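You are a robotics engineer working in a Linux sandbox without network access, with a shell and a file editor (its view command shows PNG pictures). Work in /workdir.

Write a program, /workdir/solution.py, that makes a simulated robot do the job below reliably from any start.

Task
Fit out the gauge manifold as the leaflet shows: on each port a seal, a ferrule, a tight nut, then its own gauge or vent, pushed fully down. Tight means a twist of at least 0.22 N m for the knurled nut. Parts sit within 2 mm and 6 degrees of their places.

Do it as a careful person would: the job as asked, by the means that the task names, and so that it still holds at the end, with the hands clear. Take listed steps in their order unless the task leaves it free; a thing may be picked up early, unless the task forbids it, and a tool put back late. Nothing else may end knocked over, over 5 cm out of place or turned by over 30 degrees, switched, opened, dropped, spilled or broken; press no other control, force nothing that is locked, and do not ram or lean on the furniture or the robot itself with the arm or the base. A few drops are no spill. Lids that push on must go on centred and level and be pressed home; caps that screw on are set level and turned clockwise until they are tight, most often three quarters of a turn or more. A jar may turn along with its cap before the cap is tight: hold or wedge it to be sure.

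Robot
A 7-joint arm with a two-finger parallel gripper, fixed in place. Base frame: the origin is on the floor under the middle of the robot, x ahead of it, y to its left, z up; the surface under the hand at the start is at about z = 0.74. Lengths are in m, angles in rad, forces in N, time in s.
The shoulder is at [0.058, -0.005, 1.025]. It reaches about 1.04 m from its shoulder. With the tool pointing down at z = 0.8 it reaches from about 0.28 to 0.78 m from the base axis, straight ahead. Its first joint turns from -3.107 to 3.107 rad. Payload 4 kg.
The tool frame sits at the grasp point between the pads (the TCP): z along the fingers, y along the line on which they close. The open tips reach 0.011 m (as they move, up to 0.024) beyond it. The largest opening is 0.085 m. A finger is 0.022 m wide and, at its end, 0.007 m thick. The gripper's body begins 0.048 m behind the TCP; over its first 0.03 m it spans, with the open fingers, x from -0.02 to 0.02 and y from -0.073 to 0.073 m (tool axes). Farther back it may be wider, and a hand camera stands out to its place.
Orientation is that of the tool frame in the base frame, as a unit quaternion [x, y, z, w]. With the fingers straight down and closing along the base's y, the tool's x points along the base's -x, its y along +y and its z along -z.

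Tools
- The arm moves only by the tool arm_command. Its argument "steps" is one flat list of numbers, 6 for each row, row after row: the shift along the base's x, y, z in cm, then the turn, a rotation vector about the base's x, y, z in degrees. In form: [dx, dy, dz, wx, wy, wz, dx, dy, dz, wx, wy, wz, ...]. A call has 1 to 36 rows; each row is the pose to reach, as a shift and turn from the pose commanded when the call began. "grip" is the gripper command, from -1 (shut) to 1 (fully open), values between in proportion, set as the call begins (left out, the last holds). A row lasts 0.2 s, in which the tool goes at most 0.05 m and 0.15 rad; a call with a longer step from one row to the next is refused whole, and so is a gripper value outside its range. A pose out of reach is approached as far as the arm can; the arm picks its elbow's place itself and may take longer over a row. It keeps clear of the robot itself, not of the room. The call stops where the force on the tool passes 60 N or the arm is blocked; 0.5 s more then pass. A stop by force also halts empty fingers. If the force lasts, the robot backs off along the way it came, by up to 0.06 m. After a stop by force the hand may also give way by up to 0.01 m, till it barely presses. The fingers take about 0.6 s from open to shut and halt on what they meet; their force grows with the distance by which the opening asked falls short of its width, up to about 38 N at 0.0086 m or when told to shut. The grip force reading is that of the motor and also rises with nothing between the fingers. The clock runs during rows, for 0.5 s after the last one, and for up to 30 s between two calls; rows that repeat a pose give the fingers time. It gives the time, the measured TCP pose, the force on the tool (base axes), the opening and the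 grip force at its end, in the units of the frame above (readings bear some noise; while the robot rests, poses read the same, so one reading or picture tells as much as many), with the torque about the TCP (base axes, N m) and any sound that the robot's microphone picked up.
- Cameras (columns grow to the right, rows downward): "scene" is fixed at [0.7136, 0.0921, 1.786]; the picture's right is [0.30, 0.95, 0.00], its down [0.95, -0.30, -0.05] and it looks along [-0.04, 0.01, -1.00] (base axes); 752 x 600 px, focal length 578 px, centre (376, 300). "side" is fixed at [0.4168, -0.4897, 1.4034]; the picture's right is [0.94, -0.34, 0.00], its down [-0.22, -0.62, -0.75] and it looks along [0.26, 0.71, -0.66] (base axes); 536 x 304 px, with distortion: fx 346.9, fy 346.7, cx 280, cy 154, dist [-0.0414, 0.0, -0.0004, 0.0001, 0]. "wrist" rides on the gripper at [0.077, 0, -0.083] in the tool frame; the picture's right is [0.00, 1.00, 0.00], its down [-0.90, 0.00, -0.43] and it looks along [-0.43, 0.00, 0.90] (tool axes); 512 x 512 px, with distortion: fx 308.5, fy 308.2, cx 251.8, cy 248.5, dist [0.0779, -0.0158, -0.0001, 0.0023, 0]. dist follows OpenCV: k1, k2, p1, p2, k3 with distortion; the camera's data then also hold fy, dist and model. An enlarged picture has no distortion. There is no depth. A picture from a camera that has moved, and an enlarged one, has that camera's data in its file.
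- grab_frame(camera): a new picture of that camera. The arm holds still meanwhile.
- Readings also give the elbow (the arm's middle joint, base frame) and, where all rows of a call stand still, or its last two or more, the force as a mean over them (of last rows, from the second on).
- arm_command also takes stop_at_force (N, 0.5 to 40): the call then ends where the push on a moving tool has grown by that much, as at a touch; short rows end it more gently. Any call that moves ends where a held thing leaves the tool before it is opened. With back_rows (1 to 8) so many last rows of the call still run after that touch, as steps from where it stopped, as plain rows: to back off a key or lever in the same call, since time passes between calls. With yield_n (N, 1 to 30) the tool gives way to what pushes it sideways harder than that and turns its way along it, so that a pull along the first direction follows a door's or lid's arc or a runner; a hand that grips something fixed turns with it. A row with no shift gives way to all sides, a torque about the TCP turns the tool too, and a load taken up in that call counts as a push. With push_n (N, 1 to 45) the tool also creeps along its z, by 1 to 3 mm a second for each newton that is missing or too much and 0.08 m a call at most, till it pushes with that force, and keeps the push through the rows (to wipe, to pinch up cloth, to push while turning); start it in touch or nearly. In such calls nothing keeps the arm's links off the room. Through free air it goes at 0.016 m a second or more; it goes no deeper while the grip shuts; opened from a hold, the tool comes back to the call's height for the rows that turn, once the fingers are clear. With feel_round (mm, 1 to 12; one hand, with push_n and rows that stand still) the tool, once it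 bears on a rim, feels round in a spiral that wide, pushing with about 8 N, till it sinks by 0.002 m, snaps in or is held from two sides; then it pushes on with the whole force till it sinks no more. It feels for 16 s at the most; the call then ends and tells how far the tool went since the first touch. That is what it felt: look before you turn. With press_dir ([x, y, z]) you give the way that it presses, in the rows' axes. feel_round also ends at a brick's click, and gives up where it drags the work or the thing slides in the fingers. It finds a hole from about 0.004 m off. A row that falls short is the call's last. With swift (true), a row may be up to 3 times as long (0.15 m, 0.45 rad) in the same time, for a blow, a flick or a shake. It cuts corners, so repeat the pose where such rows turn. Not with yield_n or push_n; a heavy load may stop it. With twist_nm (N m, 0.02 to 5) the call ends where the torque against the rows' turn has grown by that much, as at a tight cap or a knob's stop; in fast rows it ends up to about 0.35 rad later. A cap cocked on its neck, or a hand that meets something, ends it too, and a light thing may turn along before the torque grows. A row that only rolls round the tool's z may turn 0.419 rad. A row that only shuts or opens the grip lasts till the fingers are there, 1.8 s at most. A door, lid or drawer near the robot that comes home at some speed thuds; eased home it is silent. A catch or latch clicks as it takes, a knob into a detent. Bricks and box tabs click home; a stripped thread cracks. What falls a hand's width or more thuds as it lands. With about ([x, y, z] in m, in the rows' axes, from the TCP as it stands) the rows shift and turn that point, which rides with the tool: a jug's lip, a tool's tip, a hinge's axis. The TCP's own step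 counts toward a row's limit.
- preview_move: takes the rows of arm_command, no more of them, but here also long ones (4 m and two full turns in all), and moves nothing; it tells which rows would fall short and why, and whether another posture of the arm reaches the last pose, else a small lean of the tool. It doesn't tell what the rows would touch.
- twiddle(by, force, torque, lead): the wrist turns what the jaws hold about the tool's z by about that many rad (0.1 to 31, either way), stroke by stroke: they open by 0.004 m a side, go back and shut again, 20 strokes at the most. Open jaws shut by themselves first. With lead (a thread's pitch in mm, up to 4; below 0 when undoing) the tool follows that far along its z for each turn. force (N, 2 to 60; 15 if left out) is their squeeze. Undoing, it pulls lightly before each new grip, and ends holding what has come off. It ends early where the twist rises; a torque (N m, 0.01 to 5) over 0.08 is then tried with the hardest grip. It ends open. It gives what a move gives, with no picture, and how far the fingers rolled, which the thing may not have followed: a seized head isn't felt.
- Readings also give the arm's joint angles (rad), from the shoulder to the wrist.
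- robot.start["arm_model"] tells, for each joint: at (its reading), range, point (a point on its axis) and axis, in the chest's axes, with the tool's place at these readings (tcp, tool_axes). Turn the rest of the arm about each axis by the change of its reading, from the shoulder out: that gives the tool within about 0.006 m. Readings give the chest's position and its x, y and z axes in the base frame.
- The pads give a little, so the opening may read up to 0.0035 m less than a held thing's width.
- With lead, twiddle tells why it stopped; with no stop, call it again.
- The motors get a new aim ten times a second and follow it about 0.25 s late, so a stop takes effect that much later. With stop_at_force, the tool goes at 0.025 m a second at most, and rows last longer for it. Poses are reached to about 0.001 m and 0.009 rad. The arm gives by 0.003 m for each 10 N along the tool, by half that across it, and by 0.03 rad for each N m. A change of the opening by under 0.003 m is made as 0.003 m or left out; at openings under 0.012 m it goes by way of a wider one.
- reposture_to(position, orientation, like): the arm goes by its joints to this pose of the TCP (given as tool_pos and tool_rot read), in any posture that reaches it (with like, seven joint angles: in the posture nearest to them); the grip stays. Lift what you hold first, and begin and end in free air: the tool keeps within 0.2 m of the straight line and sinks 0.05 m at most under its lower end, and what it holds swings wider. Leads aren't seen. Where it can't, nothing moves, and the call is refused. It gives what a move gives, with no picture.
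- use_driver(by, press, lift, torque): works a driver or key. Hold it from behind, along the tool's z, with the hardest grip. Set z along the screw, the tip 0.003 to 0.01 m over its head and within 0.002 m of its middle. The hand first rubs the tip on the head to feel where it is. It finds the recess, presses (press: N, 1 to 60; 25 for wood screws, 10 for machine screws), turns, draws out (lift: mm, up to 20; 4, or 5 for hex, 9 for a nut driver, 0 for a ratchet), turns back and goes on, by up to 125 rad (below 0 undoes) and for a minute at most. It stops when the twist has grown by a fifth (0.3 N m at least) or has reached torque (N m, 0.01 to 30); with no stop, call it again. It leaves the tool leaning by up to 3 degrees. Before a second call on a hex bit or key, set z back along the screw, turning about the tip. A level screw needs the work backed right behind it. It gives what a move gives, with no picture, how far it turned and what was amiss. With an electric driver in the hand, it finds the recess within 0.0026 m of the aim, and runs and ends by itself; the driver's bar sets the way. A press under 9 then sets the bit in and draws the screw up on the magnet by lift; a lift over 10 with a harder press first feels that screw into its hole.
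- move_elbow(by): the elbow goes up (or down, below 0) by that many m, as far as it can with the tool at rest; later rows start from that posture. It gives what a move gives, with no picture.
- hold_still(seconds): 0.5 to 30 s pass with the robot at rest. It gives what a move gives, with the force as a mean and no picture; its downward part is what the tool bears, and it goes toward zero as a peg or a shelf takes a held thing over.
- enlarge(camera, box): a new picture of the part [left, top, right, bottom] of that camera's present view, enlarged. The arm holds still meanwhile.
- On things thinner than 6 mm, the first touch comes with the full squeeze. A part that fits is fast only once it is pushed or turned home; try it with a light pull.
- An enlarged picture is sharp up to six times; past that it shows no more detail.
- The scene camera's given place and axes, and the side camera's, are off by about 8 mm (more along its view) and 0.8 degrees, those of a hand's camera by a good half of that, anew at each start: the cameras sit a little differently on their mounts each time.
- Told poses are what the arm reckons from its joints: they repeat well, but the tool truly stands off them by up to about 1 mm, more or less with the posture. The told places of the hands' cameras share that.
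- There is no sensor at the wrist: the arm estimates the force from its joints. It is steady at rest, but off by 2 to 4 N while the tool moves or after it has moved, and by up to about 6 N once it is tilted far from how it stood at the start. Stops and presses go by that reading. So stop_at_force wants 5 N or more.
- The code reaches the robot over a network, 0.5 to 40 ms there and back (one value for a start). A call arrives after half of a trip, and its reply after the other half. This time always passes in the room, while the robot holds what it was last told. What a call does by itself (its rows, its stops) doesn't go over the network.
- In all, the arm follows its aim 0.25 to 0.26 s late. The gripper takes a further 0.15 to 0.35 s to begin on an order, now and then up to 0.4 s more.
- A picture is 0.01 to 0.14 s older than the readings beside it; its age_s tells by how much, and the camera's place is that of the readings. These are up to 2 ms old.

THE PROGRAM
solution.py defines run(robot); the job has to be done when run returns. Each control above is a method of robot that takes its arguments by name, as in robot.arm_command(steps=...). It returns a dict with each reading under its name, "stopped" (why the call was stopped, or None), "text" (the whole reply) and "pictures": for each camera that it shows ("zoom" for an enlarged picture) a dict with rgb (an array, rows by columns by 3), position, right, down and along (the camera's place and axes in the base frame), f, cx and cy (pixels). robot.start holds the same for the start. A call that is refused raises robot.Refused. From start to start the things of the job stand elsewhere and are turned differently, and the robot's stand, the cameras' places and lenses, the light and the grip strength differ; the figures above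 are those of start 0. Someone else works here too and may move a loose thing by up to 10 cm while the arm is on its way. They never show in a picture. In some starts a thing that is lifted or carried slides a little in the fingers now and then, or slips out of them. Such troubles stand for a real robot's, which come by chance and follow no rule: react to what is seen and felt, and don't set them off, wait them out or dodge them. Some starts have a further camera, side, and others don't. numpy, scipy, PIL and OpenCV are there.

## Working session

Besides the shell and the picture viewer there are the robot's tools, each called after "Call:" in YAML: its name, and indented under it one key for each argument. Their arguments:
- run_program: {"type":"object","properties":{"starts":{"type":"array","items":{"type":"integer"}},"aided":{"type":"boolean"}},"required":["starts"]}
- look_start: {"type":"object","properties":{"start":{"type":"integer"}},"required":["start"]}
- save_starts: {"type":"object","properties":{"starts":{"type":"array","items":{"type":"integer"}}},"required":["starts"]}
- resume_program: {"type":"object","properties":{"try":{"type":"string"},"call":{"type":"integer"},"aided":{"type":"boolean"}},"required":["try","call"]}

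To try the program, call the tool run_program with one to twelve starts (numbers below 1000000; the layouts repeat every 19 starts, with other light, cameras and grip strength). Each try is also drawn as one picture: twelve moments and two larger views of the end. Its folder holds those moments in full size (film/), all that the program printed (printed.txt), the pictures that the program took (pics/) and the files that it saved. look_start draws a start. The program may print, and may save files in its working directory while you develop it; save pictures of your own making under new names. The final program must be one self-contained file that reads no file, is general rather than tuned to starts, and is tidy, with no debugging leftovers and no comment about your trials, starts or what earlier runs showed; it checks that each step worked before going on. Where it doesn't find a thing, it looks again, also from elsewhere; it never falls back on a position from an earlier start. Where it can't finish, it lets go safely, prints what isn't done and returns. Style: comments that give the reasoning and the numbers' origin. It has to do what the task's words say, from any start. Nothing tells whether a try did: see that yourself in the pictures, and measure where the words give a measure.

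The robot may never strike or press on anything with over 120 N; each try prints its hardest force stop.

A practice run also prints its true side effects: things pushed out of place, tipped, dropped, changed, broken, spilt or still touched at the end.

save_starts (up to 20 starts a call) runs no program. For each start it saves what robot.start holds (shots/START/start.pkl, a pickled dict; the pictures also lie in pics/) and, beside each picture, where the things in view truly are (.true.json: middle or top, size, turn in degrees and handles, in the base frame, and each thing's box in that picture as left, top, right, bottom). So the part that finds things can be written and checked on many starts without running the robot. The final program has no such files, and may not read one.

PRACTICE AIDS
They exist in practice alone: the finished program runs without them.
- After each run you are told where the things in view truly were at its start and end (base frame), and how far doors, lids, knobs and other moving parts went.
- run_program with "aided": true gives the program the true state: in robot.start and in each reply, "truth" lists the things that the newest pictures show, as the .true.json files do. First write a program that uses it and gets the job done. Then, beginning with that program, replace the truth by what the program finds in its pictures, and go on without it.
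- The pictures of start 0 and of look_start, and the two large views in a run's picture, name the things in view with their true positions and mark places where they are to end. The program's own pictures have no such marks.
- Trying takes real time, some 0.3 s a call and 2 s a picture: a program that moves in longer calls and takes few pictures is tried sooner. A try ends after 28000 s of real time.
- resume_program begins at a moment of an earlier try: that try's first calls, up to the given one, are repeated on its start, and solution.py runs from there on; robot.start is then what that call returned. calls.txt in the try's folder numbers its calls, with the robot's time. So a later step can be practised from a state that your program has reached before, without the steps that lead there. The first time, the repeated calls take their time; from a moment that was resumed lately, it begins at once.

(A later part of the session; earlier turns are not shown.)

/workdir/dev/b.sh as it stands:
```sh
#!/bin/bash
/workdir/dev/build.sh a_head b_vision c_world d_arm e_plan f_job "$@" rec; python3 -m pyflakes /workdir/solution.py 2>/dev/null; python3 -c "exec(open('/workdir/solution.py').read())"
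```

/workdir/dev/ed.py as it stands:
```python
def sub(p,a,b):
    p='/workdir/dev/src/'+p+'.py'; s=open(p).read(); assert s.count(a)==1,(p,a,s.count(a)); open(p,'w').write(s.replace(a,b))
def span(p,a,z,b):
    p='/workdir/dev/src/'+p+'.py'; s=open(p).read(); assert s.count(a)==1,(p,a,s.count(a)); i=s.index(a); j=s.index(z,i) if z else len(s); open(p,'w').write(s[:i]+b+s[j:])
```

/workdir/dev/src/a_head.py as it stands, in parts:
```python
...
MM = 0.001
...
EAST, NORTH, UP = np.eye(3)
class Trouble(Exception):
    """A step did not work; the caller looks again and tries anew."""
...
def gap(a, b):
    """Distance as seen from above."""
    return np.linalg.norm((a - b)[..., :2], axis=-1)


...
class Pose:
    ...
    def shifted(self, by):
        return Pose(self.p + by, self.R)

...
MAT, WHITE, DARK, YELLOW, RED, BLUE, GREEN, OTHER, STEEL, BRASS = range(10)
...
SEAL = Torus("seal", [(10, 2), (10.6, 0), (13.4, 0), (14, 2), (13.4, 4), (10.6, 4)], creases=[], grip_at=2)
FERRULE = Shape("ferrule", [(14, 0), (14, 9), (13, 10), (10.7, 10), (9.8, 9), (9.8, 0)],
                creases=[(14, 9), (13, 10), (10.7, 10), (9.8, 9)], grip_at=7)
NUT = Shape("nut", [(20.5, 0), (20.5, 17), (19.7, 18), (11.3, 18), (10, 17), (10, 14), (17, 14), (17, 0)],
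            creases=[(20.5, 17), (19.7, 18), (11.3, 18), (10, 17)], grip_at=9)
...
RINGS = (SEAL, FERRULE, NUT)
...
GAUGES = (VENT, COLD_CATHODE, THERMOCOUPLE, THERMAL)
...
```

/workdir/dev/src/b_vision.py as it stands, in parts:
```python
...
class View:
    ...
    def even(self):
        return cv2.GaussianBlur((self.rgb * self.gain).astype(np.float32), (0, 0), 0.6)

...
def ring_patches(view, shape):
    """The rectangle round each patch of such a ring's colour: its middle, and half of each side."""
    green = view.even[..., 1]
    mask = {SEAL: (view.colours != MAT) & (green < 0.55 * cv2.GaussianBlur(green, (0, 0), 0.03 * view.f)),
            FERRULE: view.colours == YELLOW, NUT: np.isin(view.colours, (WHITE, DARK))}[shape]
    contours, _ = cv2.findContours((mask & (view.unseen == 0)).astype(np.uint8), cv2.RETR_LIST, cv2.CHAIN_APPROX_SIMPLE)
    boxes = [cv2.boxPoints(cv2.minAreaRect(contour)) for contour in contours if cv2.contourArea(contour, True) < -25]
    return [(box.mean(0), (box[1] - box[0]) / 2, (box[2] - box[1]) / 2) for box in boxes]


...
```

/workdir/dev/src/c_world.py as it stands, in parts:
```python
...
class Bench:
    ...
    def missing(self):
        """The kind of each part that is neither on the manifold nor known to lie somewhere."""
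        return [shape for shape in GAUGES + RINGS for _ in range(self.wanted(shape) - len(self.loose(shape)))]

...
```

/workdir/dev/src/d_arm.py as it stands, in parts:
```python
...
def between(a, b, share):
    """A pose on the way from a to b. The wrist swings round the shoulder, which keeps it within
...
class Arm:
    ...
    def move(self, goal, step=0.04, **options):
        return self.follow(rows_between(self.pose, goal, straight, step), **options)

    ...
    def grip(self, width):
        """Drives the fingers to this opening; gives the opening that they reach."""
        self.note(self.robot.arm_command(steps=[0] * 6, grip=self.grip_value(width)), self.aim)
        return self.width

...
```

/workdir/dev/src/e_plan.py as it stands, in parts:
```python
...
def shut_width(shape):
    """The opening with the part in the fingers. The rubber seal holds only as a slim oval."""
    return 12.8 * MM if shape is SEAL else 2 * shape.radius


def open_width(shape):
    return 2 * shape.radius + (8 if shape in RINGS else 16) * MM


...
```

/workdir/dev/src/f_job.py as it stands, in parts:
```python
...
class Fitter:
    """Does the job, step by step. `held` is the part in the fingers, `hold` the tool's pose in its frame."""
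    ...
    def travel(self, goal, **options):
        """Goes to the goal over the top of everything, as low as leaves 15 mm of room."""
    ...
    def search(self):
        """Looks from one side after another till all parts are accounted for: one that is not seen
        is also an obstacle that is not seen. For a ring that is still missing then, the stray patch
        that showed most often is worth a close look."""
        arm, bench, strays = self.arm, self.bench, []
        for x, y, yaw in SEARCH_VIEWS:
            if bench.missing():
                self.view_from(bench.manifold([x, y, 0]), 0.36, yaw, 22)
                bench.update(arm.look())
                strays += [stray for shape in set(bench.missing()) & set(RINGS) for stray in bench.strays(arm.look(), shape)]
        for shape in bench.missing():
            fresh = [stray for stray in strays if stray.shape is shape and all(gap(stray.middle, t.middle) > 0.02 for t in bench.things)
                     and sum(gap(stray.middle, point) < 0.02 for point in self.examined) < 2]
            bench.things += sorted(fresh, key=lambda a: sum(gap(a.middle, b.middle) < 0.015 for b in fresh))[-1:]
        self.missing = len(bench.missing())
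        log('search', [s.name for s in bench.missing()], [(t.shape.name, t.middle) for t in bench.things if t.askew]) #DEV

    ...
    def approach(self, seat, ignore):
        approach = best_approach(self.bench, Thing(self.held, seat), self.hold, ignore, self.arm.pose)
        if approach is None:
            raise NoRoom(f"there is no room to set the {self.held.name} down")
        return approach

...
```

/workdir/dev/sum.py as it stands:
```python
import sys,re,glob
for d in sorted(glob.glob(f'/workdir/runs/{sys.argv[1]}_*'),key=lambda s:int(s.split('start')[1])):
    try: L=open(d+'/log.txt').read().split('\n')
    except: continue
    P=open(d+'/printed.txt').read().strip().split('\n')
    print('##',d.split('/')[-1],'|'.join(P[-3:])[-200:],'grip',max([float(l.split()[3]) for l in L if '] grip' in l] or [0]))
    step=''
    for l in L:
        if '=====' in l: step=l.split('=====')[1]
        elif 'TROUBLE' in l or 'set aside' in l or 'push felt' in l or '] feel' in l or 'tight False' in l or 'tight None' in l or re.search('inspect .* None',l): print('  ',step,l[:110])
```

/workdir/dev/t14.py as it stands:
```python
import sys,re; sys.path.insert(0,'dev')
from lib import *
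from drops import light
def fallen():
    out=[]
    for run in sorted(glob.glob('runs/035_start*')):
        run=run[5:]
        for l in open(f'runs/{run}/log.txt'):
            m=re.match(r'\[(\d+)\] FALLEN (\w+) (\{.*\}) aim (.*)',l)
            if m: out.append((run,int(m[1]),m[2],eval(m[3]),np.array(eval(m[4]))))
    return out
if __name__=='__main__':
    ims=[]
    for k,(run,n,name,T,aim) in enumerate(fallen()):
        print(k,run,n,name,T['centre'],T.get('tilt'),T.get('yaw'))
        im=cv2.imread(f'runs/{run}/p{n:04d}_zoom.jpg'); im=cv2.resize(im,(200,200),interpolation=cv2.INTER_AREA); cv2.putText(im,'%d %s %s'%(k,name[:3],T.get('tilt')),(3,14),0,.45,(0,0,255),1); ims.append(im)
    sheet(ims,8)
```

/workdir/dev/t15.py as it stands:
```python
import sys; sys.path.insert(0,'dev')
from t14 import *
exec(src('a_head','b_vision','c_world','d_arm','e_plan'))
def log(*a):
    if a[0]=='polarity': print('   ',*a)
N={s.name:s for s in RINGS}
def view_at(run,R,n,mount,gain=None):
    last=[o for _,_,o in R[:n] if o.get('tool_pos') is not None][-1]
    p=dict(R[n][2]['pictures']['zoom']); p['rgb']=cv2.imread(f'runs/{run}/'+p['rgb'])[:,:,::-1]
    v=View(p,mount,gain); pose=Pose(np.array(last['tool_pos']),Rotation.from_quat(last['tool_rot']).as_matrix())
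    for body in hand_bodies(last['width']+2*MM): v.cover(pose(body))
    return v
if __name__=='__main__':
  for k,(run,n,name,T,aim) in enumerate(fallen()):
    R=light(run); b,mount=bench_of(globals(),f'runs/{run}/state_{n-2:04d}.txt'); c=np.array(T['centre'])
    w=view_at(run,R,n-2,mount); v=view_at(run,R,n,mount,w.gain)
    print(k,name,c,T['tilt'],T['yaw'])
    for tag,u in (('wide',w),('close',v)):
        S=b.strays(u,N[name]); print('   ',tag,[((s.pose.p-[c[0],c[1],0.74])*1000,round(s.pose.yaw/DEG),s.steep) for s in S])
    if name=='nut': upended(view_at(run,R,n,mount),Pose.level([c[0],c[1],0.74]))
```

View /workdir/v/a.png

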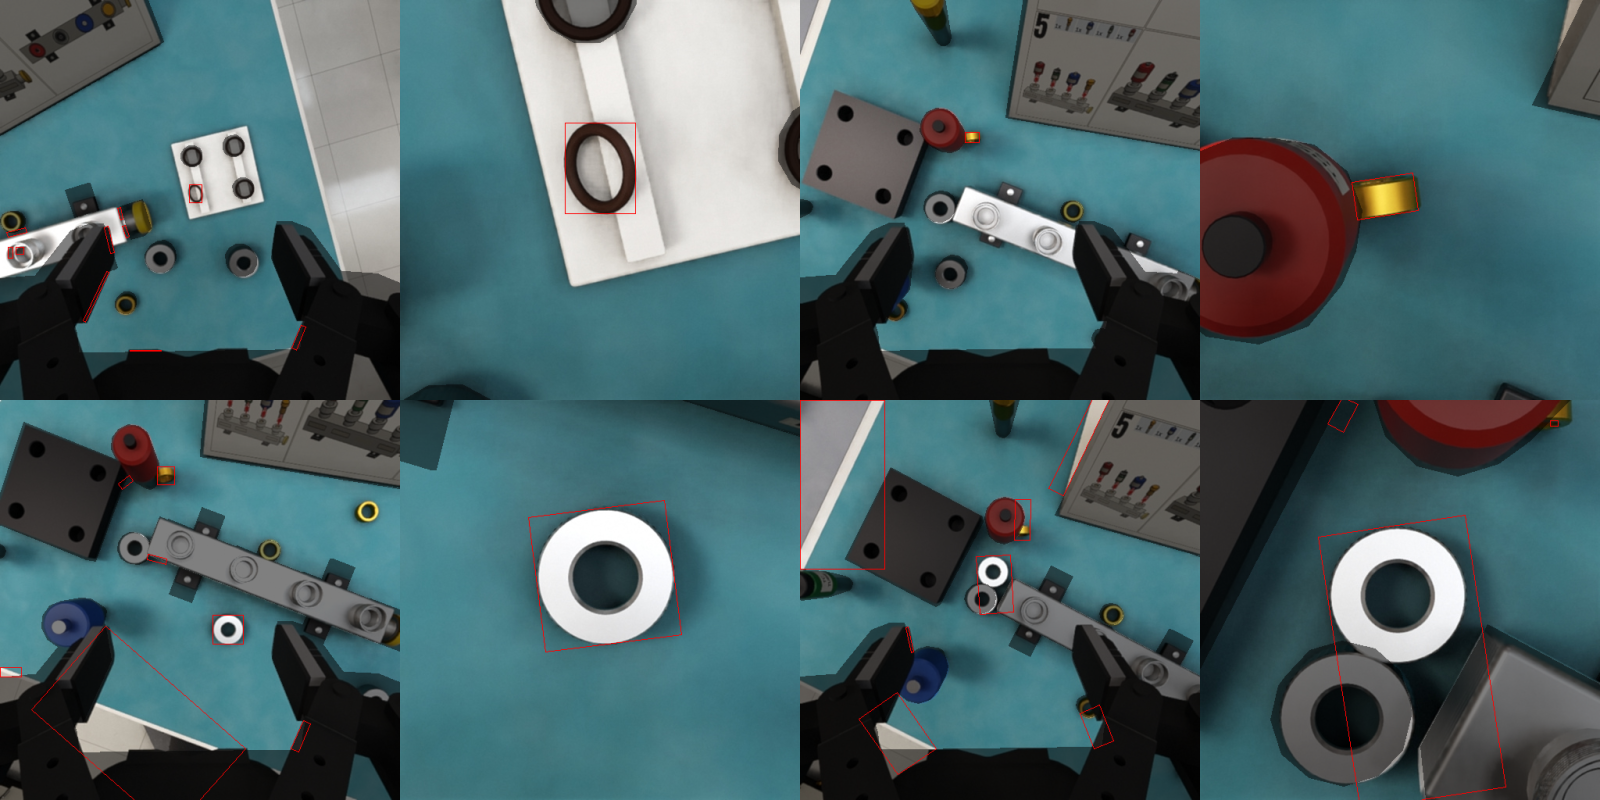

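```bash
cd /workdir; cat > /tmp/e.py <<'E'
import sys; sys.path.insert(0,'dev')
from ed import *
span('b_vision','''    green = view.even[..., 1]
    mask =''','''    boxes =''','''    green = view.even[..., 1]
    mask = {SEAL: (view.colours != MAT) & (green < 0.55 * cv2.GaussianBlur(green, (0, 0), 0.03 * view.f)),
            FERRULE: view.colours == YELLOW,
            NUT: np.isin(view.colours, (WHITE, DARK)) & (green > 60)}[shape]   # darker grey is shadow
    mask &= cv2.dilate(view.unseen, np.ones((5, 5), np.uint8)) == 0
    contours, _ = cv2.findContours(mask.astype(np.uint8), cv2.RETR_LIST, cv2.CHAIN_APPROX_SIMPLE)
''')
sub('f_job','''        for shape in bench.missing():
            fresh = [stray for stray in strays if stray.shape is shape and all(gap(stray.middle, t.middle) > 0.02 for t in bench.things)
''','''        for shape in bench.missing():
            known = [thing.middle for thing in bench.things] + bench.ports * (shape is SEAL)   # bores are dark
            fresh = [stray for stray in strays if stray.shape is shape and all(gap(stray.middle, point) > 0.02 for point in known)
''')
E
python3 /tmp/e.py; python3 dev/t15.py | grep -v polar | cut -c1-200 | grep -A2 "^[146] "
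cat > dev/src/x11.py <<'E'
_take = Fitter.take
def _dropping_take(f, shape, seat, ignore=(), near=None):
    rng = f.__dict__.setdefault('rng', np.random.default_rng(int(f.robot.start['pictures']['scene']['rgb'].sum())))
    count = f.__dict__.setdefault('dropped', {})
    _take(f, shape, seat, ignore, near)
    key = shape if shape in RINGS else 'gauge'
    if ignore and count.get(key, 0) < (2 if shape in RINGS else 1) and rng.random() < (0.5 if shape in RINGS else 0.2):
        count[key] = count.get(key, 0) + 1
        arm = f.arm; share = rng.choice([0, 0.3, 0.6, 0.85]) if shape in RINGS else 0
        if share: f.travel(between(arm.pose, f.approach(seat, ignore).hover, share))
        if shape in GAUGES: arm.move(arm.pose.shifted(-UP * 0.05))
        log('TEST DROP', shape.name, share, arm.pose.p)
        arm.grip(open_width(shape) + 0.01); f.robot.hold_still(seconds=1); arm.grip(max(0, shut_width(shape) - 9 * MM))
        raise Trouble('test drop')
Fitter.take = _dropping_take
E
dev/b.sh x11; sed -i "s/'TROUBLE' in l or/'TROUBLE' in l or 'righting' in l or '] search' in l or '] pinch' in l or 'resync' in l or/" dev/sum.py
```

```text
1 ferrule [0.67  0.289 0.753] 90 122.0
    wide [(array([ 2.493, -2.037,  0.003]), -68, np.False_)]
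    close [(array([ 1.134, -3.122,  0.003]), -57, np.True_)]
--
4 nut [0.505 0.132 0.749] 0 -121.0
    wide [(array([-172.468,  270.468,    0.003]), -69, np.True_), (array([-2.075, -2.064,  0.003]), -69, np.False_)]
    close [(array([-1.482, -0.296,  0.003]), -157, np.False_)]
--
6 nut [0.604 0.296 0.749] 0 -31.0
    wide [(array([1.024, 0.51 , 0.003]), -85, np.False_)]
    close [(array([-0.027,  0.614,  0.003]), -87, np.False_)]
```

Call:
run_program:
  starts: [41,42,43,44,45,46,47,48,49,50,56,59]
  aided: true

```text
start 41: the program ran to its end; ended at 2498 s after 1812 calls; force stops 0; side effects: none; picture: runs/036_start41/film.png
truly, at the start (base frame, m): rubber seal middle [0.357, -0.568, 0.757], turned -114.0 degrees; brass ferrule middle [0.44, -0.596, 0.745], turned -49.0 degrees; thermal gauge middle [0.844, -0.1, 0.794], turned 40.0 degrees; rubber seal middle [0.381, -0.514, 0.757], turned -114.0 degrees; brass ferrule middle [0.663, -0.26, 0.745], turned -14.0 degrees; thermocouple gauge middle [0.506, -0.257, 0.793], turned -128.0 degrees; rubber seal middle [0.302, -0.544, 0.757], turned -114.0 degrees; brass ferrule middle [0.503, -0.17, 0.745], turned 84.0 degrees; cold cathode gauge middle [0.614, -0.118, 0.795], turned -138.0 degrees; rubber seal middle [0.326, -0.489, 0.757], turned -114.0 degrees; brass ferrule middle [0.677, 0.014, 0.745], turned 135.0 degrees; vent fitting middle [0.6, -0.395, 0.786], turned -26.0 degrees; knurled nut middle [0.475, -0.321, 0.749], turned 120.0 degrees; knurled nut middle [0.403, -0.253, 0.749], turned -31.0 degrees; knurled nut middle [0.344, -0.369, 0.749], turned 110.0 degrees; knurled nut middle [0.256, -0.398, 0.749], turned -4.0 degrees
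truly, at the end (base frame, m): rubber seal middle [0.498, -0.4, 0.811], turned -114.0 degrees; brass ferrule middle [0.44, -0.596, 0.745], turned -49.0 degrees; thermal gauge middle [0.844, -0.1, 0.794], turned 40.0 degrees; rubber seal middle [0.381, -0.514, 0.757], turned -114.0 degrees; brass ferrule middle [0.663, -0.26, 0.745], turned -14.0 degrees; thermocouple gauge middle [0.506, -0.257, 0.793], turned -128.0 degrees; rubber seal middle [0.479, -0.445, 0.794], turned -60.0 degrees; brass ferrule middle [0.503, -0.17, 0.745], turned 84.0 degrees; cold cathode gauge middle [0.614, -0.118, 0.795], turned -138.0 degrees; rubber seal middle [0.442, -0.456, 0.811], turned -118.0 degrees; brass ferrule middle [0.677, 0.014, 0.745], turned 135.0 degrees; vent fitting middle [0.6, -0.395, 0.786], turned -26.0 degrees; knurled nut middle [0.475, -0.321, 0.749], turned 120.0 degrees; knurled nut middle [0.403, -0.253, 0.749], turned -31.0 degrees; knurled nut middle [0.344, -0.369, 0.749], turned 110.0 degrees; knurled nut middle [0.256, -0.398, 0.749], turned -4.0 degrees
Not done on port 1 from the end cap: ferrule, nut, tightening, vent fitting
Not done on port 2 from the end cap: ferrule, nut, tightening, cold cathode gauge
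Not done on port 3 from the end cap: seal, ferrule, nut, tightening, thermocouple gauge
Not done on port 4 from the end cap: seal, ferrule, nut, tightening, thermal gauge
calls 1812 wall 2457

start 42: the program ran to its end; ended at 1220 s after 643 calls; force stops 0; side effects: none; picture: runs/036_start42/film.png
truly, at the start (base frame, m): rubber seal middle [0.579, -0.179, 0.757], turned -79.0 degrees; brass ferrule middle [0.411, 0.183, 0.745], turned 1.0 degrees; thermal gauge middle [0.39, 0.252, 0.794], turned -89.0 degrees; rubber seal middle [0.568, -0.12, 0.757], turned -79.0 degrees; brass ferrule middle [0.688, 0.05, 0.745], turned -10.0 degrees; thermocouple gauge middle [0.471, 0.528, 0.793], turned 74.0 degrees; rubber seal middle [0.52, -0.19, 0.757], turned -79.0 degrees; brass ferrule middle [0.354, 0.002, 0.745], turned -81.0 degrees; cold cathode gauge middle [0.56, 0.429, 0.795], turned 167.0 degrees; rubber seal middle [0.509, -0.131, 0.757], turned -79.0 degrees; brass ferrule middle [0.436, 0.056, 0.745], turned -11.0 degrees; vent fitting middle [0.491, 0.051, 0.786], turned -114.0 degrees; knurled nut middle [0.424, -0.111, 0.749], turned -78.0 degrees; knurled nut middle [0.682, -0.07, 0.749], turned -85.0 degrees; knurled nut middle [0.489, 0.174, 0.749], turned 139.0 degrees; knurled nut middle [0.479, -0.036, 0.749], turned -76.0 degrees
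truly, at the end (base frame, m): thermal gauge middle [0.585, 0.23, 0.85], turned -105.0 degrees; brass ferrule middle [0.585, -0.01, 0.817], turned -58.0 degrees; thermocouple gauge middle [0.585, 0.15, 0.849], turned 78.0 degrees; brass ferrule middle [0.585, 0.15, 0.817], turned -79.0 degrees; cold cathode gauge middle [0.585, 0.07, 0.851], turned 153.0 degrees; brass ferrule middle [0.585, 0.23, 0.817], turned -11.0 degrees; vent fitting middle [0.585, -0.01, 0.842], turned -116.0 degrees; knurled nut middle [0.585, 0.07, 0.817], turned -99.0 degrees; knurled nut middle [0.585, -0.01, 0.817], turned -102.0 degrees; knurled nut middle [0.585, 0.23, 0.817], turned -50.0 degrees; knurled nut middle [0.585, 0.15, 0.817], turned -140.0 degrees; leaflet middle [0.844, 0.127, 0.873], turned -89.0 degrees; gauge holder middle [0.535, 0.347, 0.754], turned -89.0 degrees; seal board middle [0.54, -0.156, 0.747], turned -80.0 degrees
calls 643 wall 1424

start 43: the program ran to its end; ended at 1229 s after 614 calls; force stops 0; side effects: none; picture: runs/036_start43/film.png
truly, at the start (base frame, m): rubber seal middle [0.684, -0.02, 0.757], turned -67.0 degrees; brass ferrule middle [0.518, 0.404, 0.745], turned -134.0 degrees; thermal gauge middle [0.5, 0.313, 0.794], turned -74.0 degrees; rubber seal middle [0.661, 0.035, 0.757], turned -67.0 degrees; brass ferrule middle [0.674, 0.223, 0.745], turned -33.0 degrees; thermocouple gauge middle [0.731, 0.253, 0.793], turned -19.0 degrees; rubber seal middle [0.629, -0.044, 0.757], turned -67.0 degrees; brass ferrule middle [0.61, 0.686, 0.745], turned 123.0 degrees; cold cathode gauge middle [0.484, 0.513, 0.795], turned -116.0 degrees; rubber seal middle [0.605, 0.011, 0.757], turned -67.0 degrees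; brass ferrule middle [0.755, 0.587, 0.745], turned -171.0 degrees; vent fitting middle [0.421, 0.324, 0.786], turned 111.0 degrees; knurled nut middle [0.686, 0.116, 0.749], turned -146.0 degrees; knurled nut middle [0.517, -0.073, 0.749], turned 29.0 degrees; knurled nut middle [0.477, 0.194, 0.749], turned -145.0 degrees; knurled nut middle [0.692, -0.133, 0.749], turned 149.0 degrees
truly, at the end (base frame, m): brass ferrule middle [0.636, 0.14, 0.817], turned -25.0 degrees; thermal gauge middle [0.635, 0.38, 0.85], turned -71.0 degrees; thermocouple gauge middle [0.635, 0.3, 0.849], turned -2.0 degrees; brass ferrule middle [0.635, 0.38, 0.817], turned 91.0 degrees; cold cathode gauge middle [0.635, 0.22, 0.851], turned -146.0 degrees; brass ferrule middle [0.635, 0.3, 0.817], turned 148.0 degrees; vent fitting middle [0.635, 0.14, 0.842], turned 112.0 degrees; knurled nut middle [0.635, 0.38, 0.817], turned -159.0 degrees; knurled nut middle [0.635, 0.22, 0.817], turned -9.0 degrees; knurled nut middle [0.635, 0.14, 0.817], turned -152.0 degrees; knurled nut middle [0.635, 0.3, 0.817], turned 133.0 degrees; leaflet middle [0.877, 0.263, 0.873], turned -90.0 degrees; gauge holder middle [0.645, 0.56, 0.754], turned -90.0 degrees; seal board middle [0.643, -0.008, 0.747], turned -67.0 degrees
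calls 614 wall 1425

start 44: the program ran to its end; ended at 1427 s after 891 calls; force stops 0; side effects: none; picture: runs/036_start44/film.png
truly, at the start (base frame, m): rubber seal middle [0.689, -0.144, 0.757], turned -88.0 degrees; brass ferrule middle [0.441, 0.326, 0.745], turned -93.0 degrees; thermal gauge middle [0.497, 0.139, 0.794], turned -160.0 degrees; rubber seal middle [0.687, -0.084, 0.757], turned -88.0 degrees; brass ferrule middle [0.529, 0.355, 0.745], turned 4.0 degrees; thermocouple gauge middle [0.457, 0.38, 0.793], turned 127.0 degrees; rubber seal middle [0.629, -0.146, 0.757], turned -88.0 degrees; brass ferrule middle [0.583, 0.217, 0.745], turned 151.0 degrees; cold cathode gauge middle [0.832, 0.526, 0.795], turned 167.0 degrees; rubber seal middle [0.627, -0.086, 0.757], turned -88.0 degrees; brass ferrule middle [0.724, 0.374, 0.745], turned 67.0 degrees; vent fitting middle [0.479, 0.223, 0.786], turned -152.0 degrees; knurled nut middle [0.725, 0.162, 0.749], turned -108.0 degrees; knurled nut middle [0.526, -0.117, 0.749], turned 66.0 degrees; knurled nut middle [0.581, 0.033, 0.749], turned -144.0 degrees; knurled nut middle [0.673, -0.013, 0.749], turned 13.0 degrees
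truly, at the end (base frame, m): rubber seal middle [0.635, 0.33, 0.811], turned 146.0 degrees; brass ferrule middle [0.635, 0.33, 0.818], turned -143.0 degrees; thermal gauge middle [0.497, 0.139, 0.794], turned -160.0 degrees; rubber seal middle [0.635, 0.17, 0.81], turned -87.0 degrees; brass ferrule middle [0.635, 0.09, 0.817], turned 115.0 degrees; thermocouple gauge middle [0.635, 0.25, 0.849], turned 116.0 degrees; rubber seal middle [0.635, 0.25, 0.81], turned -79.0 degrees; brass ferrule middle [0.635, 0.17, 0.817], turned 152.0 degrees; cold cathode gauge middle [0.635, 0.17, 0.851], turned 148.0 degrees; rubber seal middle [0.635, 0.09, 0.81], turned -65.0 degrees; brass ferrule middle [0.635, 0.25, 0.817], turned 66.0 degrees; vent fitting middle [0.635, 0.09, 0.842], turned -152.0 degrees; knurled nut middle [0.635, 0.25, 0.817], turned 170.0 degrees; knurled nut middle [0.186, -0.025, 0.055], turned -73.0 degrees; knurled nut middle [0.635, 0.09, 0.817], turned -115.0 degrees; knurled nut middle [0.635, 0.17, 0.817], turned 78.0 degrees
Not done on port 4 from the end cap: nut, tightening, thermal gauge
calls 891 wall 1969

start 45: the program ran to its end; ended at 1183 s after 623 calls; force stops 0; side effects: none; picture: runs/036_start45/film.png
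truly, at the start (base frame, m): rubber seal middle [0.65, -0.107, 0.757], turned -114.0 degrees; brass ferrule middle [0.715, 0.207, 0.745], turned 180.0 degrees; thermal gauge middle [0.686, 0.384, 0.794], turned 75.0 degrees; rubber seal middle [0.675, -0.052, 0.757], turned -114.0 degrees; brass ferrule middle [0.518, 0.18, 0.745], turned 27.0 degrees; thermocouple gauge middle [0.787, 0.623, 0.793], turned -18.0 degrees; rubber seal middle [0.595, -0.082, 0.757], turned -114.0 degrees; brass ferrule middle [0.512, 0.375, 0.745], turned 62.0 degrees; cold cathode gauge middle [0.533, 0.541, 0.795], turned -112.0 degrees; rubber seal middle [0.62, -0.028, 0.757], turned -114.0 degrees; brass ferrule middle [0.449, 0.408, 0.745], turned 38.0 degrees; vent fitting middle [0.603, 0.693, 0.786], turned -112.0 degrees; knurled nut middle [0.463, 0.29, 0.749], turned 151.0 degrees; knurled nut middle [0.506, -0.116, 0.749], turned 151.0 degrees; knurled nut middle [0.56, 0.24, 0.749], turned 19.0 degrees; knurled nut middle [0.474, 0.094, 0.749], turned -164.0 degrees
truly, at the end (base frame, m): brass ferrule middle [0.635, 0.22, 0.817], turned -179.0 degrees; thermal gauge middle [0.635, 0.38, 0.85], turned 88.0 degrees; brass ferrule middle [0.635, 0.14, 0.817], turned 28.0 degrees; thermocouple gauge middle [0.635, 0.3, 0.849], turned -55.0 degrees; brass ferrule middle [0.635, 0.38, 0.817], turned -85.0 degrees; cold cathode gauge middle [0.635, 0.22, 0.851], turned -119.0 degrees; brass ferrule middle [0.635, 0.3, 0.817], turned 36.0 degrees; vent fitting middle [0.635, 0.14, 0.842], turned -83.0 degrees; knurled nut middle [0.635, 0.38, 0.817], turned 125.0 degrees; knurled nut middle [0.635, 0.22, 0.817], turned 147.0 degrees; knurled nut middle [0.635, 0.14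, 0.817], turned 8.0 degrees; knurled nut middle [0.635, 0.3, 0.817], turned -170.0 degrees; leaflet middle [0.887, 0.175, 0.873], turned -101.0 degrees; gauge holder middle [0.614, 0.526, 0.754], turned -80.0 degrees
calls 623 wall 1388

start 46: the program ran to its end; ended at 2329 s after 1450 calls; force stops 0; side effects: none; picture: runs/036_start46/film.png
truly, at the start (base frame, m): rubber seal middle [0.303, -0.507, 0.757], turned -164.0 degrees; brass ferrule middle [0.618, -0.319, 0.745], turned 78.0 degrees; thermal gauge middle [0.44, -0.12, 0.794], turned -170.0 degrees; rubber seal middle [0.361, -0.491, 0.757], turned -164.0 degrees; brass ferrule middle [0.603, 0.015, 0.745], turned 28.0 degrees; thermocouple gauge middle [0.726, -0.164, 0.793], turned -10.0 degrees; rubber seal middle [0.287, -0.45, 0.757], turned -164.0 degrees; brass ferrule middle [0.695, -0.282, 0.745], turned -15.0 degrees; cold cathode gauge middle [0.701, 0.109, 0.795], turned 66.0 degrees; rubber seal middle [0.345, -0.433, 0.757], turned -164.0 degrees; brass ferrule middle [0.863, 0.033, 0.745], turned 115.0 degrees; vent fitting middle [0.645, 0.05, 0.786], turned -56.0 degrees; knurled nut middle [0.515, -0.049, 0.749], turned -58.0 degrees; knurled nut middle [0.516, -0.438, 0.749], turned 34.0 degrees; knurled nut middle [0.248, -0.284, 0.749], turned 166.0 degrees; knurled nut middle [0.512, -0.237, 0.749], turned -92.0 degrees
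truly, at the end (base frame, m): brass ferrule middle [0.567, -0.341, 0.748], turned 117.0 degrees; thermal gauge middle [0.647, -0.18, 0.85], turned -167.0 degrees; rubber seal middle [0.348, -0.326, 0.742], turned -75.0 degrees; brass ferrule middle [0.478, -0.35, 0.817], turned 52.0 degrees; thermocouple gauge middle [0.726, -0.164, 0.793], turned -10.0 degrees; rubber seal middle [0.568, -0.332, 0.742], turned 162.0 degrees; brass ferrule middle [0.647, -0.18, 0.817], turned -15.0 degrees; cold cathode gauge middle [0.701, 0.109, 0.795], turned 66.0 degrees; brass ferrule middle [0.863, 0.033, 0.745], turned 115.0 degrees; vent fitting middle [0.477, -0.35, 0.842], turned -66.0 degrees; knurled nut middle [0.515, -0.049, 0.749], turned -58.0 degrees; knurled nut middle [0.647, -0.18, 0.817], turned 14.0 degrees; knurled nut middle [0.248, -0.284, 0.749], turned 166.0 degrees; knurled nut middle [0.477, -0.35, 0.817], turned -79.0 degrees; leaflet middle [0.693, -0.509, 0.873], turned -128.0 degrees; seal board middle [0.324, -0.47, 0.747], turned -164.0 degrees
Not done on port 2 from the end cap: seal, ferrule, nut, tightening, cold cathode gauge
Not done on port 3 from the end cap: seal, ferrule, nut, tightening, thermocouple gauge
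calls 1450 wall 2446

start 47: the program ran to its end; ended at 1271 s after 682 calls; force stops 0; side effects: none; picture: runs/036_start47/film.png
truly, at the start (base frame, m): rubber seal middle [0.732, -0.23, 0.757], turned -77.0 degrees; brass ferrule middle [0.6, 0.012, 0.745], turned -89.0 degrees; thermal gauge middle [0.693, 0.35, 0.794], turned -173.0 degrees; rubber seal middle [0.719, -0.171, 0.757], turned -77.0 degrees; brass ferrule middle [0.754, 0.298, 0.745], turned 123.0 degrees; thermocouple gauge middle [0.493, 0.288, 0.793], turned -170.0 degrees; rubber seal middle [0.674, -0.243, 0.757], turned -77.0 degrees; brass ferrule middle [0.768, 0.156, 0.745], turned -41.0 degrees; cold cathode gauge middle [0.869, 0.441, 0.795], turned -90.0 degrees; rubber seal middle [0.66, -0.185, 0.757], turned -77.0 degrees; brass ferrule middle [0.631, 0.287, 0.745], turned -85.0 degrees; vent fitting middle [0.598, 0.372, 0.786], turned 10.0 degrees; knurled nut middle [0.546, 0.016, 0.749], turned 11.0 degrees; knurled nut middle [0.507, -0.142, 0.749], turned 40.0 degrees; knurled nut middle [0.562, -0.058, 0.749], turned 20.0 degrees; knurled nut middle [0.755, -0.063, 0.749], turned -35.0 degrees
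truly, at the end (base frame, m): rubber seal middle [0.685, 0.23, 0.81], turned -81.0 degrees; brass ferrule middle [0.685, -0.01, 0.817], turned -89.0 degrees; thermal gauge middle [0.685, 0.23, 0.85], turned -169.0 degrees; rubber seal middle [0.685, -0.01, 0.81], turned -78.0 degrees; brass ferrule middle [0.685, 0.15, 0.817], turned 134.0 degrees; thermocouple gauge middle [0.685, 0.15, 0.849], turned -163.0 degrees; rubber seal middle [0.685, 0.15, 0.81], turned -91.0 degrees; brass ferrule middle [0.685, 0.07, 0.817], turned -41.0 degrees; cold cathode gauge middle [0.685, 0.07, 0.851], turned -41.0 degrees; rubber seal middle [0.685, 0.07, 0.81], turned -150.0 degrees; brass ferrule middle [0.685, 0.23, 0.817], turned -138.0 degrees; vent fitting middle [0.685, -0.01, 0.842], turned 10.0 degrees; knurled nut middle [0.685, -0.01, 0.817], turned 15.0 degrees; knurled nut middle [0.685, 0.23, 0.817], turned 59.0 degrees; knurled nut middle [0.685, 0.15, 0.817], turned 25.0 degrees; knurled nut middle [0.685, 0.07, 0.817], turned 138.0 degrees
calls 682 wall 1448

start 48: the program ran to its end; ended at 1237 s after 619 calls; force stops 0; side effects: none; picture: runs/036_start48/film.png
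truly, at the start (base frame, m): rubber seal middle [0.674, -0.267, 0.757], turned -77.0 degrees; brass ferrule middle [0.53, 0.326, 0.745], turned 81.0 degrees; thermal gauge middle [0.758, 0.216, 0.794], turned 149.0 degrees; rubber seal middle [0.66, -0.209, 0.757], turned -77.0 degrees; brass ferrule middle [0.596, 0.065, 0.745], turned 21.0 degrees; thermocouple gauge middle [0.476, 0.046, 0.793], turned 165.0 degrees; rubber seal middle [0.616, -0.281, 0.757], turned -77.0 degrees; brass ferrule middle [0.77, 0.057, 0.745], turned -173.0 degrees; cold cathode gauge middle [0.56, 0.138, 0.795], turned 76.0 degrees; rubber seal middle [0.602, -0.223, 0.757], turned -77.0 degrees; brass ferrule middle [0.821, 0.427, 0.745], turned -154.0 degrees; vent fitting middle [0.821, 0.364, 0.786], turned 72.0 degrees; knurled nut middle [0.548, -0.07, 0.749], turned 34.0 degrees; knurled nut middle [0.582, 0.238, 0.749], turned -29.0 degrees; knurled nut middle [0.805, -0.32, 0.749], turned 141.0 degrees; knurled nut middle [0.497, -0.186, 0.749], turned 109.0 degrees
truly, at the end (base frame, m): rubber seal middle [0.685, 0.18, 0.81], turned 53.0 degrees; brass ferrule middle [0.685, 0.02, 0.817], turned 81.0 degrees; thermal gauge middle [0.685, 0.18, 0.85], turned 152.0 degrees; rubber seal middle [0.685, -0.061, 0.81], turned -81.0 degrees; brass ferrule middle [0.685, 0.1, 0.817], turned 161.0 degrees; thermocouple gauge middle [0.685, 0.1, 0.849], turned -155.0 degrees; rubber seal middle [0.685, 0.1, 0.81], turned -82.0 degrees; brass ferrule middle [0.685, -0.06, 0.817], turned -173.0 degrees; cold cathode gauge middle [0.685, 0.02, 0.851], turned 56.0 degrees; rubber seal middle [0.685, 0.02, 0.81], turned -79.0 degrees; brass ferrule middle [0.685, 0.18, 0.817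], turned 146.0 degrees; vent fitting middle [0.685, -0.06, 0.842], turned 87.0 degrees; knurled nut middle [0.685, 0.02, 0.817], turned 19.0 degrees; knurled nut middle [0.685, -0.06, 0.817], turned -57.0 degrees; knurled nut middle [0.685, 0.18, 0.817], turned 13.0 degrees; knurled nut middle [0.685, 0.1, 0.817], turned 87.0 degrees
calls 619 wall 1426

start 49: the program ran to its end; ended at 1685 s after 1110 calls; force stops 1, the hardest at 60 N; side effects: none; picture: runs/036_start49/film.png
truly, at the start (base frame, m): rubber seal middle [0.642, -0.217, 0.757], turned -93.0 degrees; brass ferrule middle [0.629, 0.117, 0.745], turned -102.0 degrees; thermal gauge middle [0.659, 0.309, 0.794], turned 102.0 degrees; rubber seal middle [0.644, -0.157, 0.757], turned -93.0 degrees; brass ferrule middle [0.489, 0.114, 0.745], turned 121.0 degrees; thermocouple gauge middle [0.489, 0.478, 0.793], turned 53.0 degrees; rubber seal middle [0.582, -0.214, 0.757], turned -93.0 degrees; brass ferrule middle [0.396, 0.302, 0.745], turned 70.0 degrees; cold cathode gauge middle [0.458, 0.312, 0.795], turned -94.0 degrees; rubber seal middle [0.585, -0.154, 0.757], turned -93.0 degrees; brass ferrule middle [0.466, -0.004, 0.745], turned 132.0 degrees; vent fitting middle [0.785, 0.376, 0.786], turned 1.0 degrees; knurled nut middle [0.52, -0.074, 0.749], turned -10.0 degrees; knurled nut middle [0.564, 0.292, 0.749], turned 34.0 degrees; knurled nut middle [0.481, 0.246, 0.749], turned -174.0 degrees; knurled nut middle [0.481, -0.185, 0.749], turned -20.0 degrees
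truly, at the end (base frame, m): rubber seal middle [0.585, 0.15, 0.81], turned -165.0 degrees; brass ferrule middle [0.585, 0.07, 0.817], turned -103.0 degrees; thermal gauge middle [0.659, 0.309, 0.794], turned 102.0 degrees; rubber seal middle [0.585, 0.23, 0.811], turned -71.0 degrees; brass ferrule middle [0.585, -0.01, 0.817], turned -113.0 degrees; thermocouple gauge middle [0.585, 0.15, 0.849], turned 71.0 degrees; rubber seal middle [0.585, 0.07, 0.81], turned -86.0 degrees; brass ferrule middle [0.585, 0.23, 0.818], turned -68.0 degrees; cold cathode gauge middle [0.585, 0.07, 0.851], turned -93.0 degrees; rubber seal middle [0.585, -0.01, 0.81], turned 127.0 degrees; brass ferrule middle [0.585, 0.15, 0.817], turned -89.0 degrees; vent fitting middle [0.585, -0.01, 0.842], turned 1.0 degrees; knurled nut middle [0.585, 0.15, 0.817], turned -22.0 degrees; knurled nut middle [0.57, 0.207, 0.814], turned 57.0 degrees; knurled nut middle [0.585, 0.07, 0.817], turned -162.0 degrees; knurled nut middle [0.585, -0.01, 0.817], turned -54.0 degrees
Not done on port 4 from the end cap: nut, tightening, thermal gauge
calls 1110 wall 1822

start 50: the program ran to its end; ended at 1675 s after 1069 calls; force stops 0; side effects: vm ferrule1 on the floor; picture: runs/036_start50/film.png
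truly, at the start (base frame, m): rubber seal middle [0.729, -0.082, 0.757], turned -74.0 degrees; brass ferrule middle [0.543, 0.226, 0.745], turned -26.0 degrees; thermal gauge middle [0.398, 0.524, 0.76], turned -121.0 degrees; rubber seal middle [0.712, -0.024, 0.757], turned -74.0 degrees; brass ferrule middle [0.695, 0.172, 0.745], turned 153.0 degrees; thermocouple gauge middle [0.373, 0.459, 0.793], turned -63.0 degrees; rubber seal middle [0.671, -0.098, 0.757], turned -74.0 degrees; brass ferrule middle [0.667, 0.41, 0.745], turned 112.0 degrees; cold cathode gauge middle [0.476, 0.417, 0.765], turned -116.0 degrees; rubber seal middle [0.655, -0.04, 0.757], turned -74.0 degrees; brass ferrule middle [0.455, 0.185, 0.745], turned 35.0 degrees; vent fitting middle [0.344, 0.621, 0.754], turned -162.0 degrees; knurled nut middle [0.517, 0.043, 0.749], turned -105.0 degrees; knurled nut middle [0.411, 0.349, 0.749], turned -148.0 degrees; knurled nut middle [0.651, 0.093, 0.749], turned -177.0 degrees; knurled nut middle [0.436, -0.048, 0.749], turned -61.0 degrees
truly, at the end (base frame, m): brass ferrule middle [0.585, 0.3, 0.817], turned -16.0 degrees; thermal gauge middle [0.398, 0.524, 0.76], turned -121.0 degrees; brass ferrule middle [-0.076, 1.614, 0.005], turned -14.0 degrees; thermocouple gauge middle [0.585, 0.3, 0.849], turned -93.0 degrees; brass ferrule middle [0.585, 0.22, 0.817], turned 116.0 degrees; cold cathode gauge middle [0.585, 0.22, 0.851], turned -127.0 degrees; rubber seal middle [0.656, -0.046, 0.76], turned 14.0 degrees; brass ferrule middle [0.585, 0.14, 0.817], turned 24.0 degrees; vent fitting middle [0.585, 0.14, 0.842], turned 144.0 degrees; knurled nut middle [0.585, 0.22, 0.817], turned -112.0 degrees; knurled nut middle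 [0.585, 0.3, 0.817], turned 161.0 degrees; knurled nut middle [0.585, 0.14, 0.817], turned 140.0 degrees; knurled nut middle [0.436, -0.048, 0.749], turned -61.0 degrees; leaflet middle [0.841, 0.347, 0.873], turned -91.0 degrees; seal board middle [0.692, -0.059, 0.747], turned -76.0 degrees; gauge holder middle [0.595, 0.56, 0.754], turned -90.0 degrees
Not done on port 4 from the end cap: seal, ferrule, nut, tightening, thermal gauge
calls 1069 wall 1824

start 56: the program ran to its end; ended at 2272 s after 1602 calls; force stops 0; side effects: hs yellow lead b was pushed out of place; picture: runs/036_start56/film.png
truly, at the start (base frame, m): rubber seal middle [0.701, -0.187, 0.757], turned -102.0 degrees; brass ferrule middle [0.516, 0.282, 0.745], turned 55.0 degrees; thermal gauge middle [0.877, 0.398, 0.794], turned 172.0 degrees; rubber seal middle [0.713, -0.129, 0.757], turned -102.0 degrees; brass ferrule middle [0.473, 0.198, 0.745], turned 87.0 degrees; thermocouple gauge middle [0.717, 0.548, 0.793], turned -31.0 degrees; rubber seal middle [0.642, -0.175, 0.757], turned -102.0 degrees; brass ferrule middle [0.484, 0.392, 0.745], turned 139.0 degrees; cold cathode gauge middle [0.564, 0.197, 0.795], turned -106.0 degrees; rubber seal middle [0.655, -0.117, 0.757], turned -102.0 degrees; brass ferrule middle [0.805, 0.418, 0.745], turned 121.0 degrees; vent fitting middle [0.722, 0.137, 0.786], turned -58.0 degrees; knurled nut middle [0.579, 0.106, 0.749], turned 151.0 degrees; knurled nut middle [0.791, -0.284, 0.749], turned 143.0 degrees; knurled nut middle [0.567, -0.133, 0.749], turned 129.0 degrees; knurled nut middle [0.507, 0.058, 0.749], turned 46.0 degrees
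truly, at the end (base frame, m): rubber seal middle [0.491, 0.294, 0.742], turned 94.0 degrees; brass ferrule middle [0.517, 0.275, 0.745], turned 61.0 degrees; thermal gauge middle [0.877, 0.398, 0.794], turned 172.0 degrees; rubber seal middle [0.685, 0.07, 0.811], turned -100.0 degrees; brass ferrule middle [0.473, 0.198, 0.745], turned 87.0 degrees; thermocouple gauge middle [0.717, 0.548, 0.793], turned -31.0 degrees; rubber seal middle [0.685, -0.01, 0.811], turned -99.0 degrees; brass ferrule middle [0.519, 0.307, 0.745], turned 109.0 degrees; cold cathode gauge middle [0.486, -0.05, 0.795], turned -106.0 degrees; rubber seal middle [0.685, 0.15, 0.811], turned -92.0 degrees; brass ferrule middle [0.805, 0.418, 0.745], turned 121.0 degrees; vent fitting middle [0.486, 0.542, 0.754], turned 70.0 degrees; knurled nut middle [0.579, 0.106, 0.749], turned 151.0 degrees; knurled nut middle [0.791, -0.284, 0.749], turned 143.0 degrees; knurled nut middle [0.567, -0.133, 0.749], turned 129.0 degrees; knurled nut middle [0.507, 0.058, 0.749], turned 46.0 degrees
Not done on port 1 from the end cap: ferrule, nut, tightening, vent fitting
Not done on port 2 from the end cap: ferrule, nut, tightening, cold cathode gauge
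Not done on port 3 from the end cap: ferrule, nut, tightening, thermocouple gauge
Not done on port 4 from the end cap: seal, ferrule, nut, tightening, thermal gauge
calls 1602 wall 2400

start 59: the program ran to its end; ended at 1455 s after 780 calls; force stops 4, the hardest at 60 N; side effects: none; picture: runs/036_start59/film.png
truly, at the start (base frame, m): rubber seal middle [0.702, -0.128, 0.757], turned -98.0 degrees; brass ferrule middle [0.421, 0.264, 0.745], turned 147.0 degrees; thermal gauge middle [0.691, 0.646, 0.794], turned 3.0 degrees; rubber seal middle [0.711, -0.068, 0.757], turned -98.0 degrees; brass ferrule middle [0.572, -0.065, 0.745], turned 161.0 degrees; thermocouple gauge middle [0.518, 0.265, 0.793], turned 33.0 degrees; rubber seal middle [0.643, -0.12, 0.757], turned -98.0 degrees; brass ferrule middle [0.468, 0.203, 0.745], turned 25.0 degrees; cold cathode gauge middle [0.808, 0.632, 0.795], turned 106.0 degrees; rubber seal middle [0.651, -0.06, 0.757], turned -98.0 degrees; brass ferrule middle [0.553, 0.413, 0.745], turned 172.0 degrees; vent fitting middle [0.542, 0.216, 0.754], turned 111.0 degrees; knurled nut middle [0.58, 0.026, 0.749], turned 101.0 degrees; knurled nut middle [0.726, 0.014, 0.749], turned 23.0 degrees; knurled nut middle [0.495, 0.12, 0.749], turned 173.0 degrees; knurled nut middle [0.542, -0.195, 0.749], turned 93.0 degrees
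truly, at the end (base frame, m): brass ferrule middle [0.635, 0.33, 0.817], turned 147.0 degrees; thermal gauge middle [0.635, 0.33, 0.85], turned 44.0 degrees; rubber seal middle [0.648, -0.01, 0.742], turned 119.0 degrees; brass ferrule middle [0.635, 0.25, 0.817], turned 163.0 degrees; thermocouple gauge middle [0.635, 0.25, 0.849], turned 20.0 degrees; brass ferrule middle [0.635, 0.17, 0.817], turned 26.0 degrees; cold cathode gauge middle [0.635, 0.17, 0.851], turned -171.0 degrees; brass ferrule middle [0.574, 0.277, 0.745], turned -153.0 degrees; vent fitting middle [0.542, 0.216, 0.754], turned 111.0 degrees; knurled nut middle [0.635, 0.25, 0.817], turned 146.0 degrees; knurled nut middle [0.635, 0.17, 0.817], turned 3.0 degrees; knurled nut middle [0.635, 0.33, 0.817], turned 130.0 degrees; knurled nut middle [0.69, 0.34, 0.753], turned 128.0 degrees; leaflet middle [0.881, 0.272, 0.873], turned -89.0 degrees; seal board middle [0.664, -0.082, 0.747], turned -97.0 degrees; gauge holder middle [0.645, 0.51, 0.754], turned -90.0 degrees
Not done on port 1 from the end cap: seal, ferrule, nut, tightening, vent fitting
calls 780 wall 1634
```

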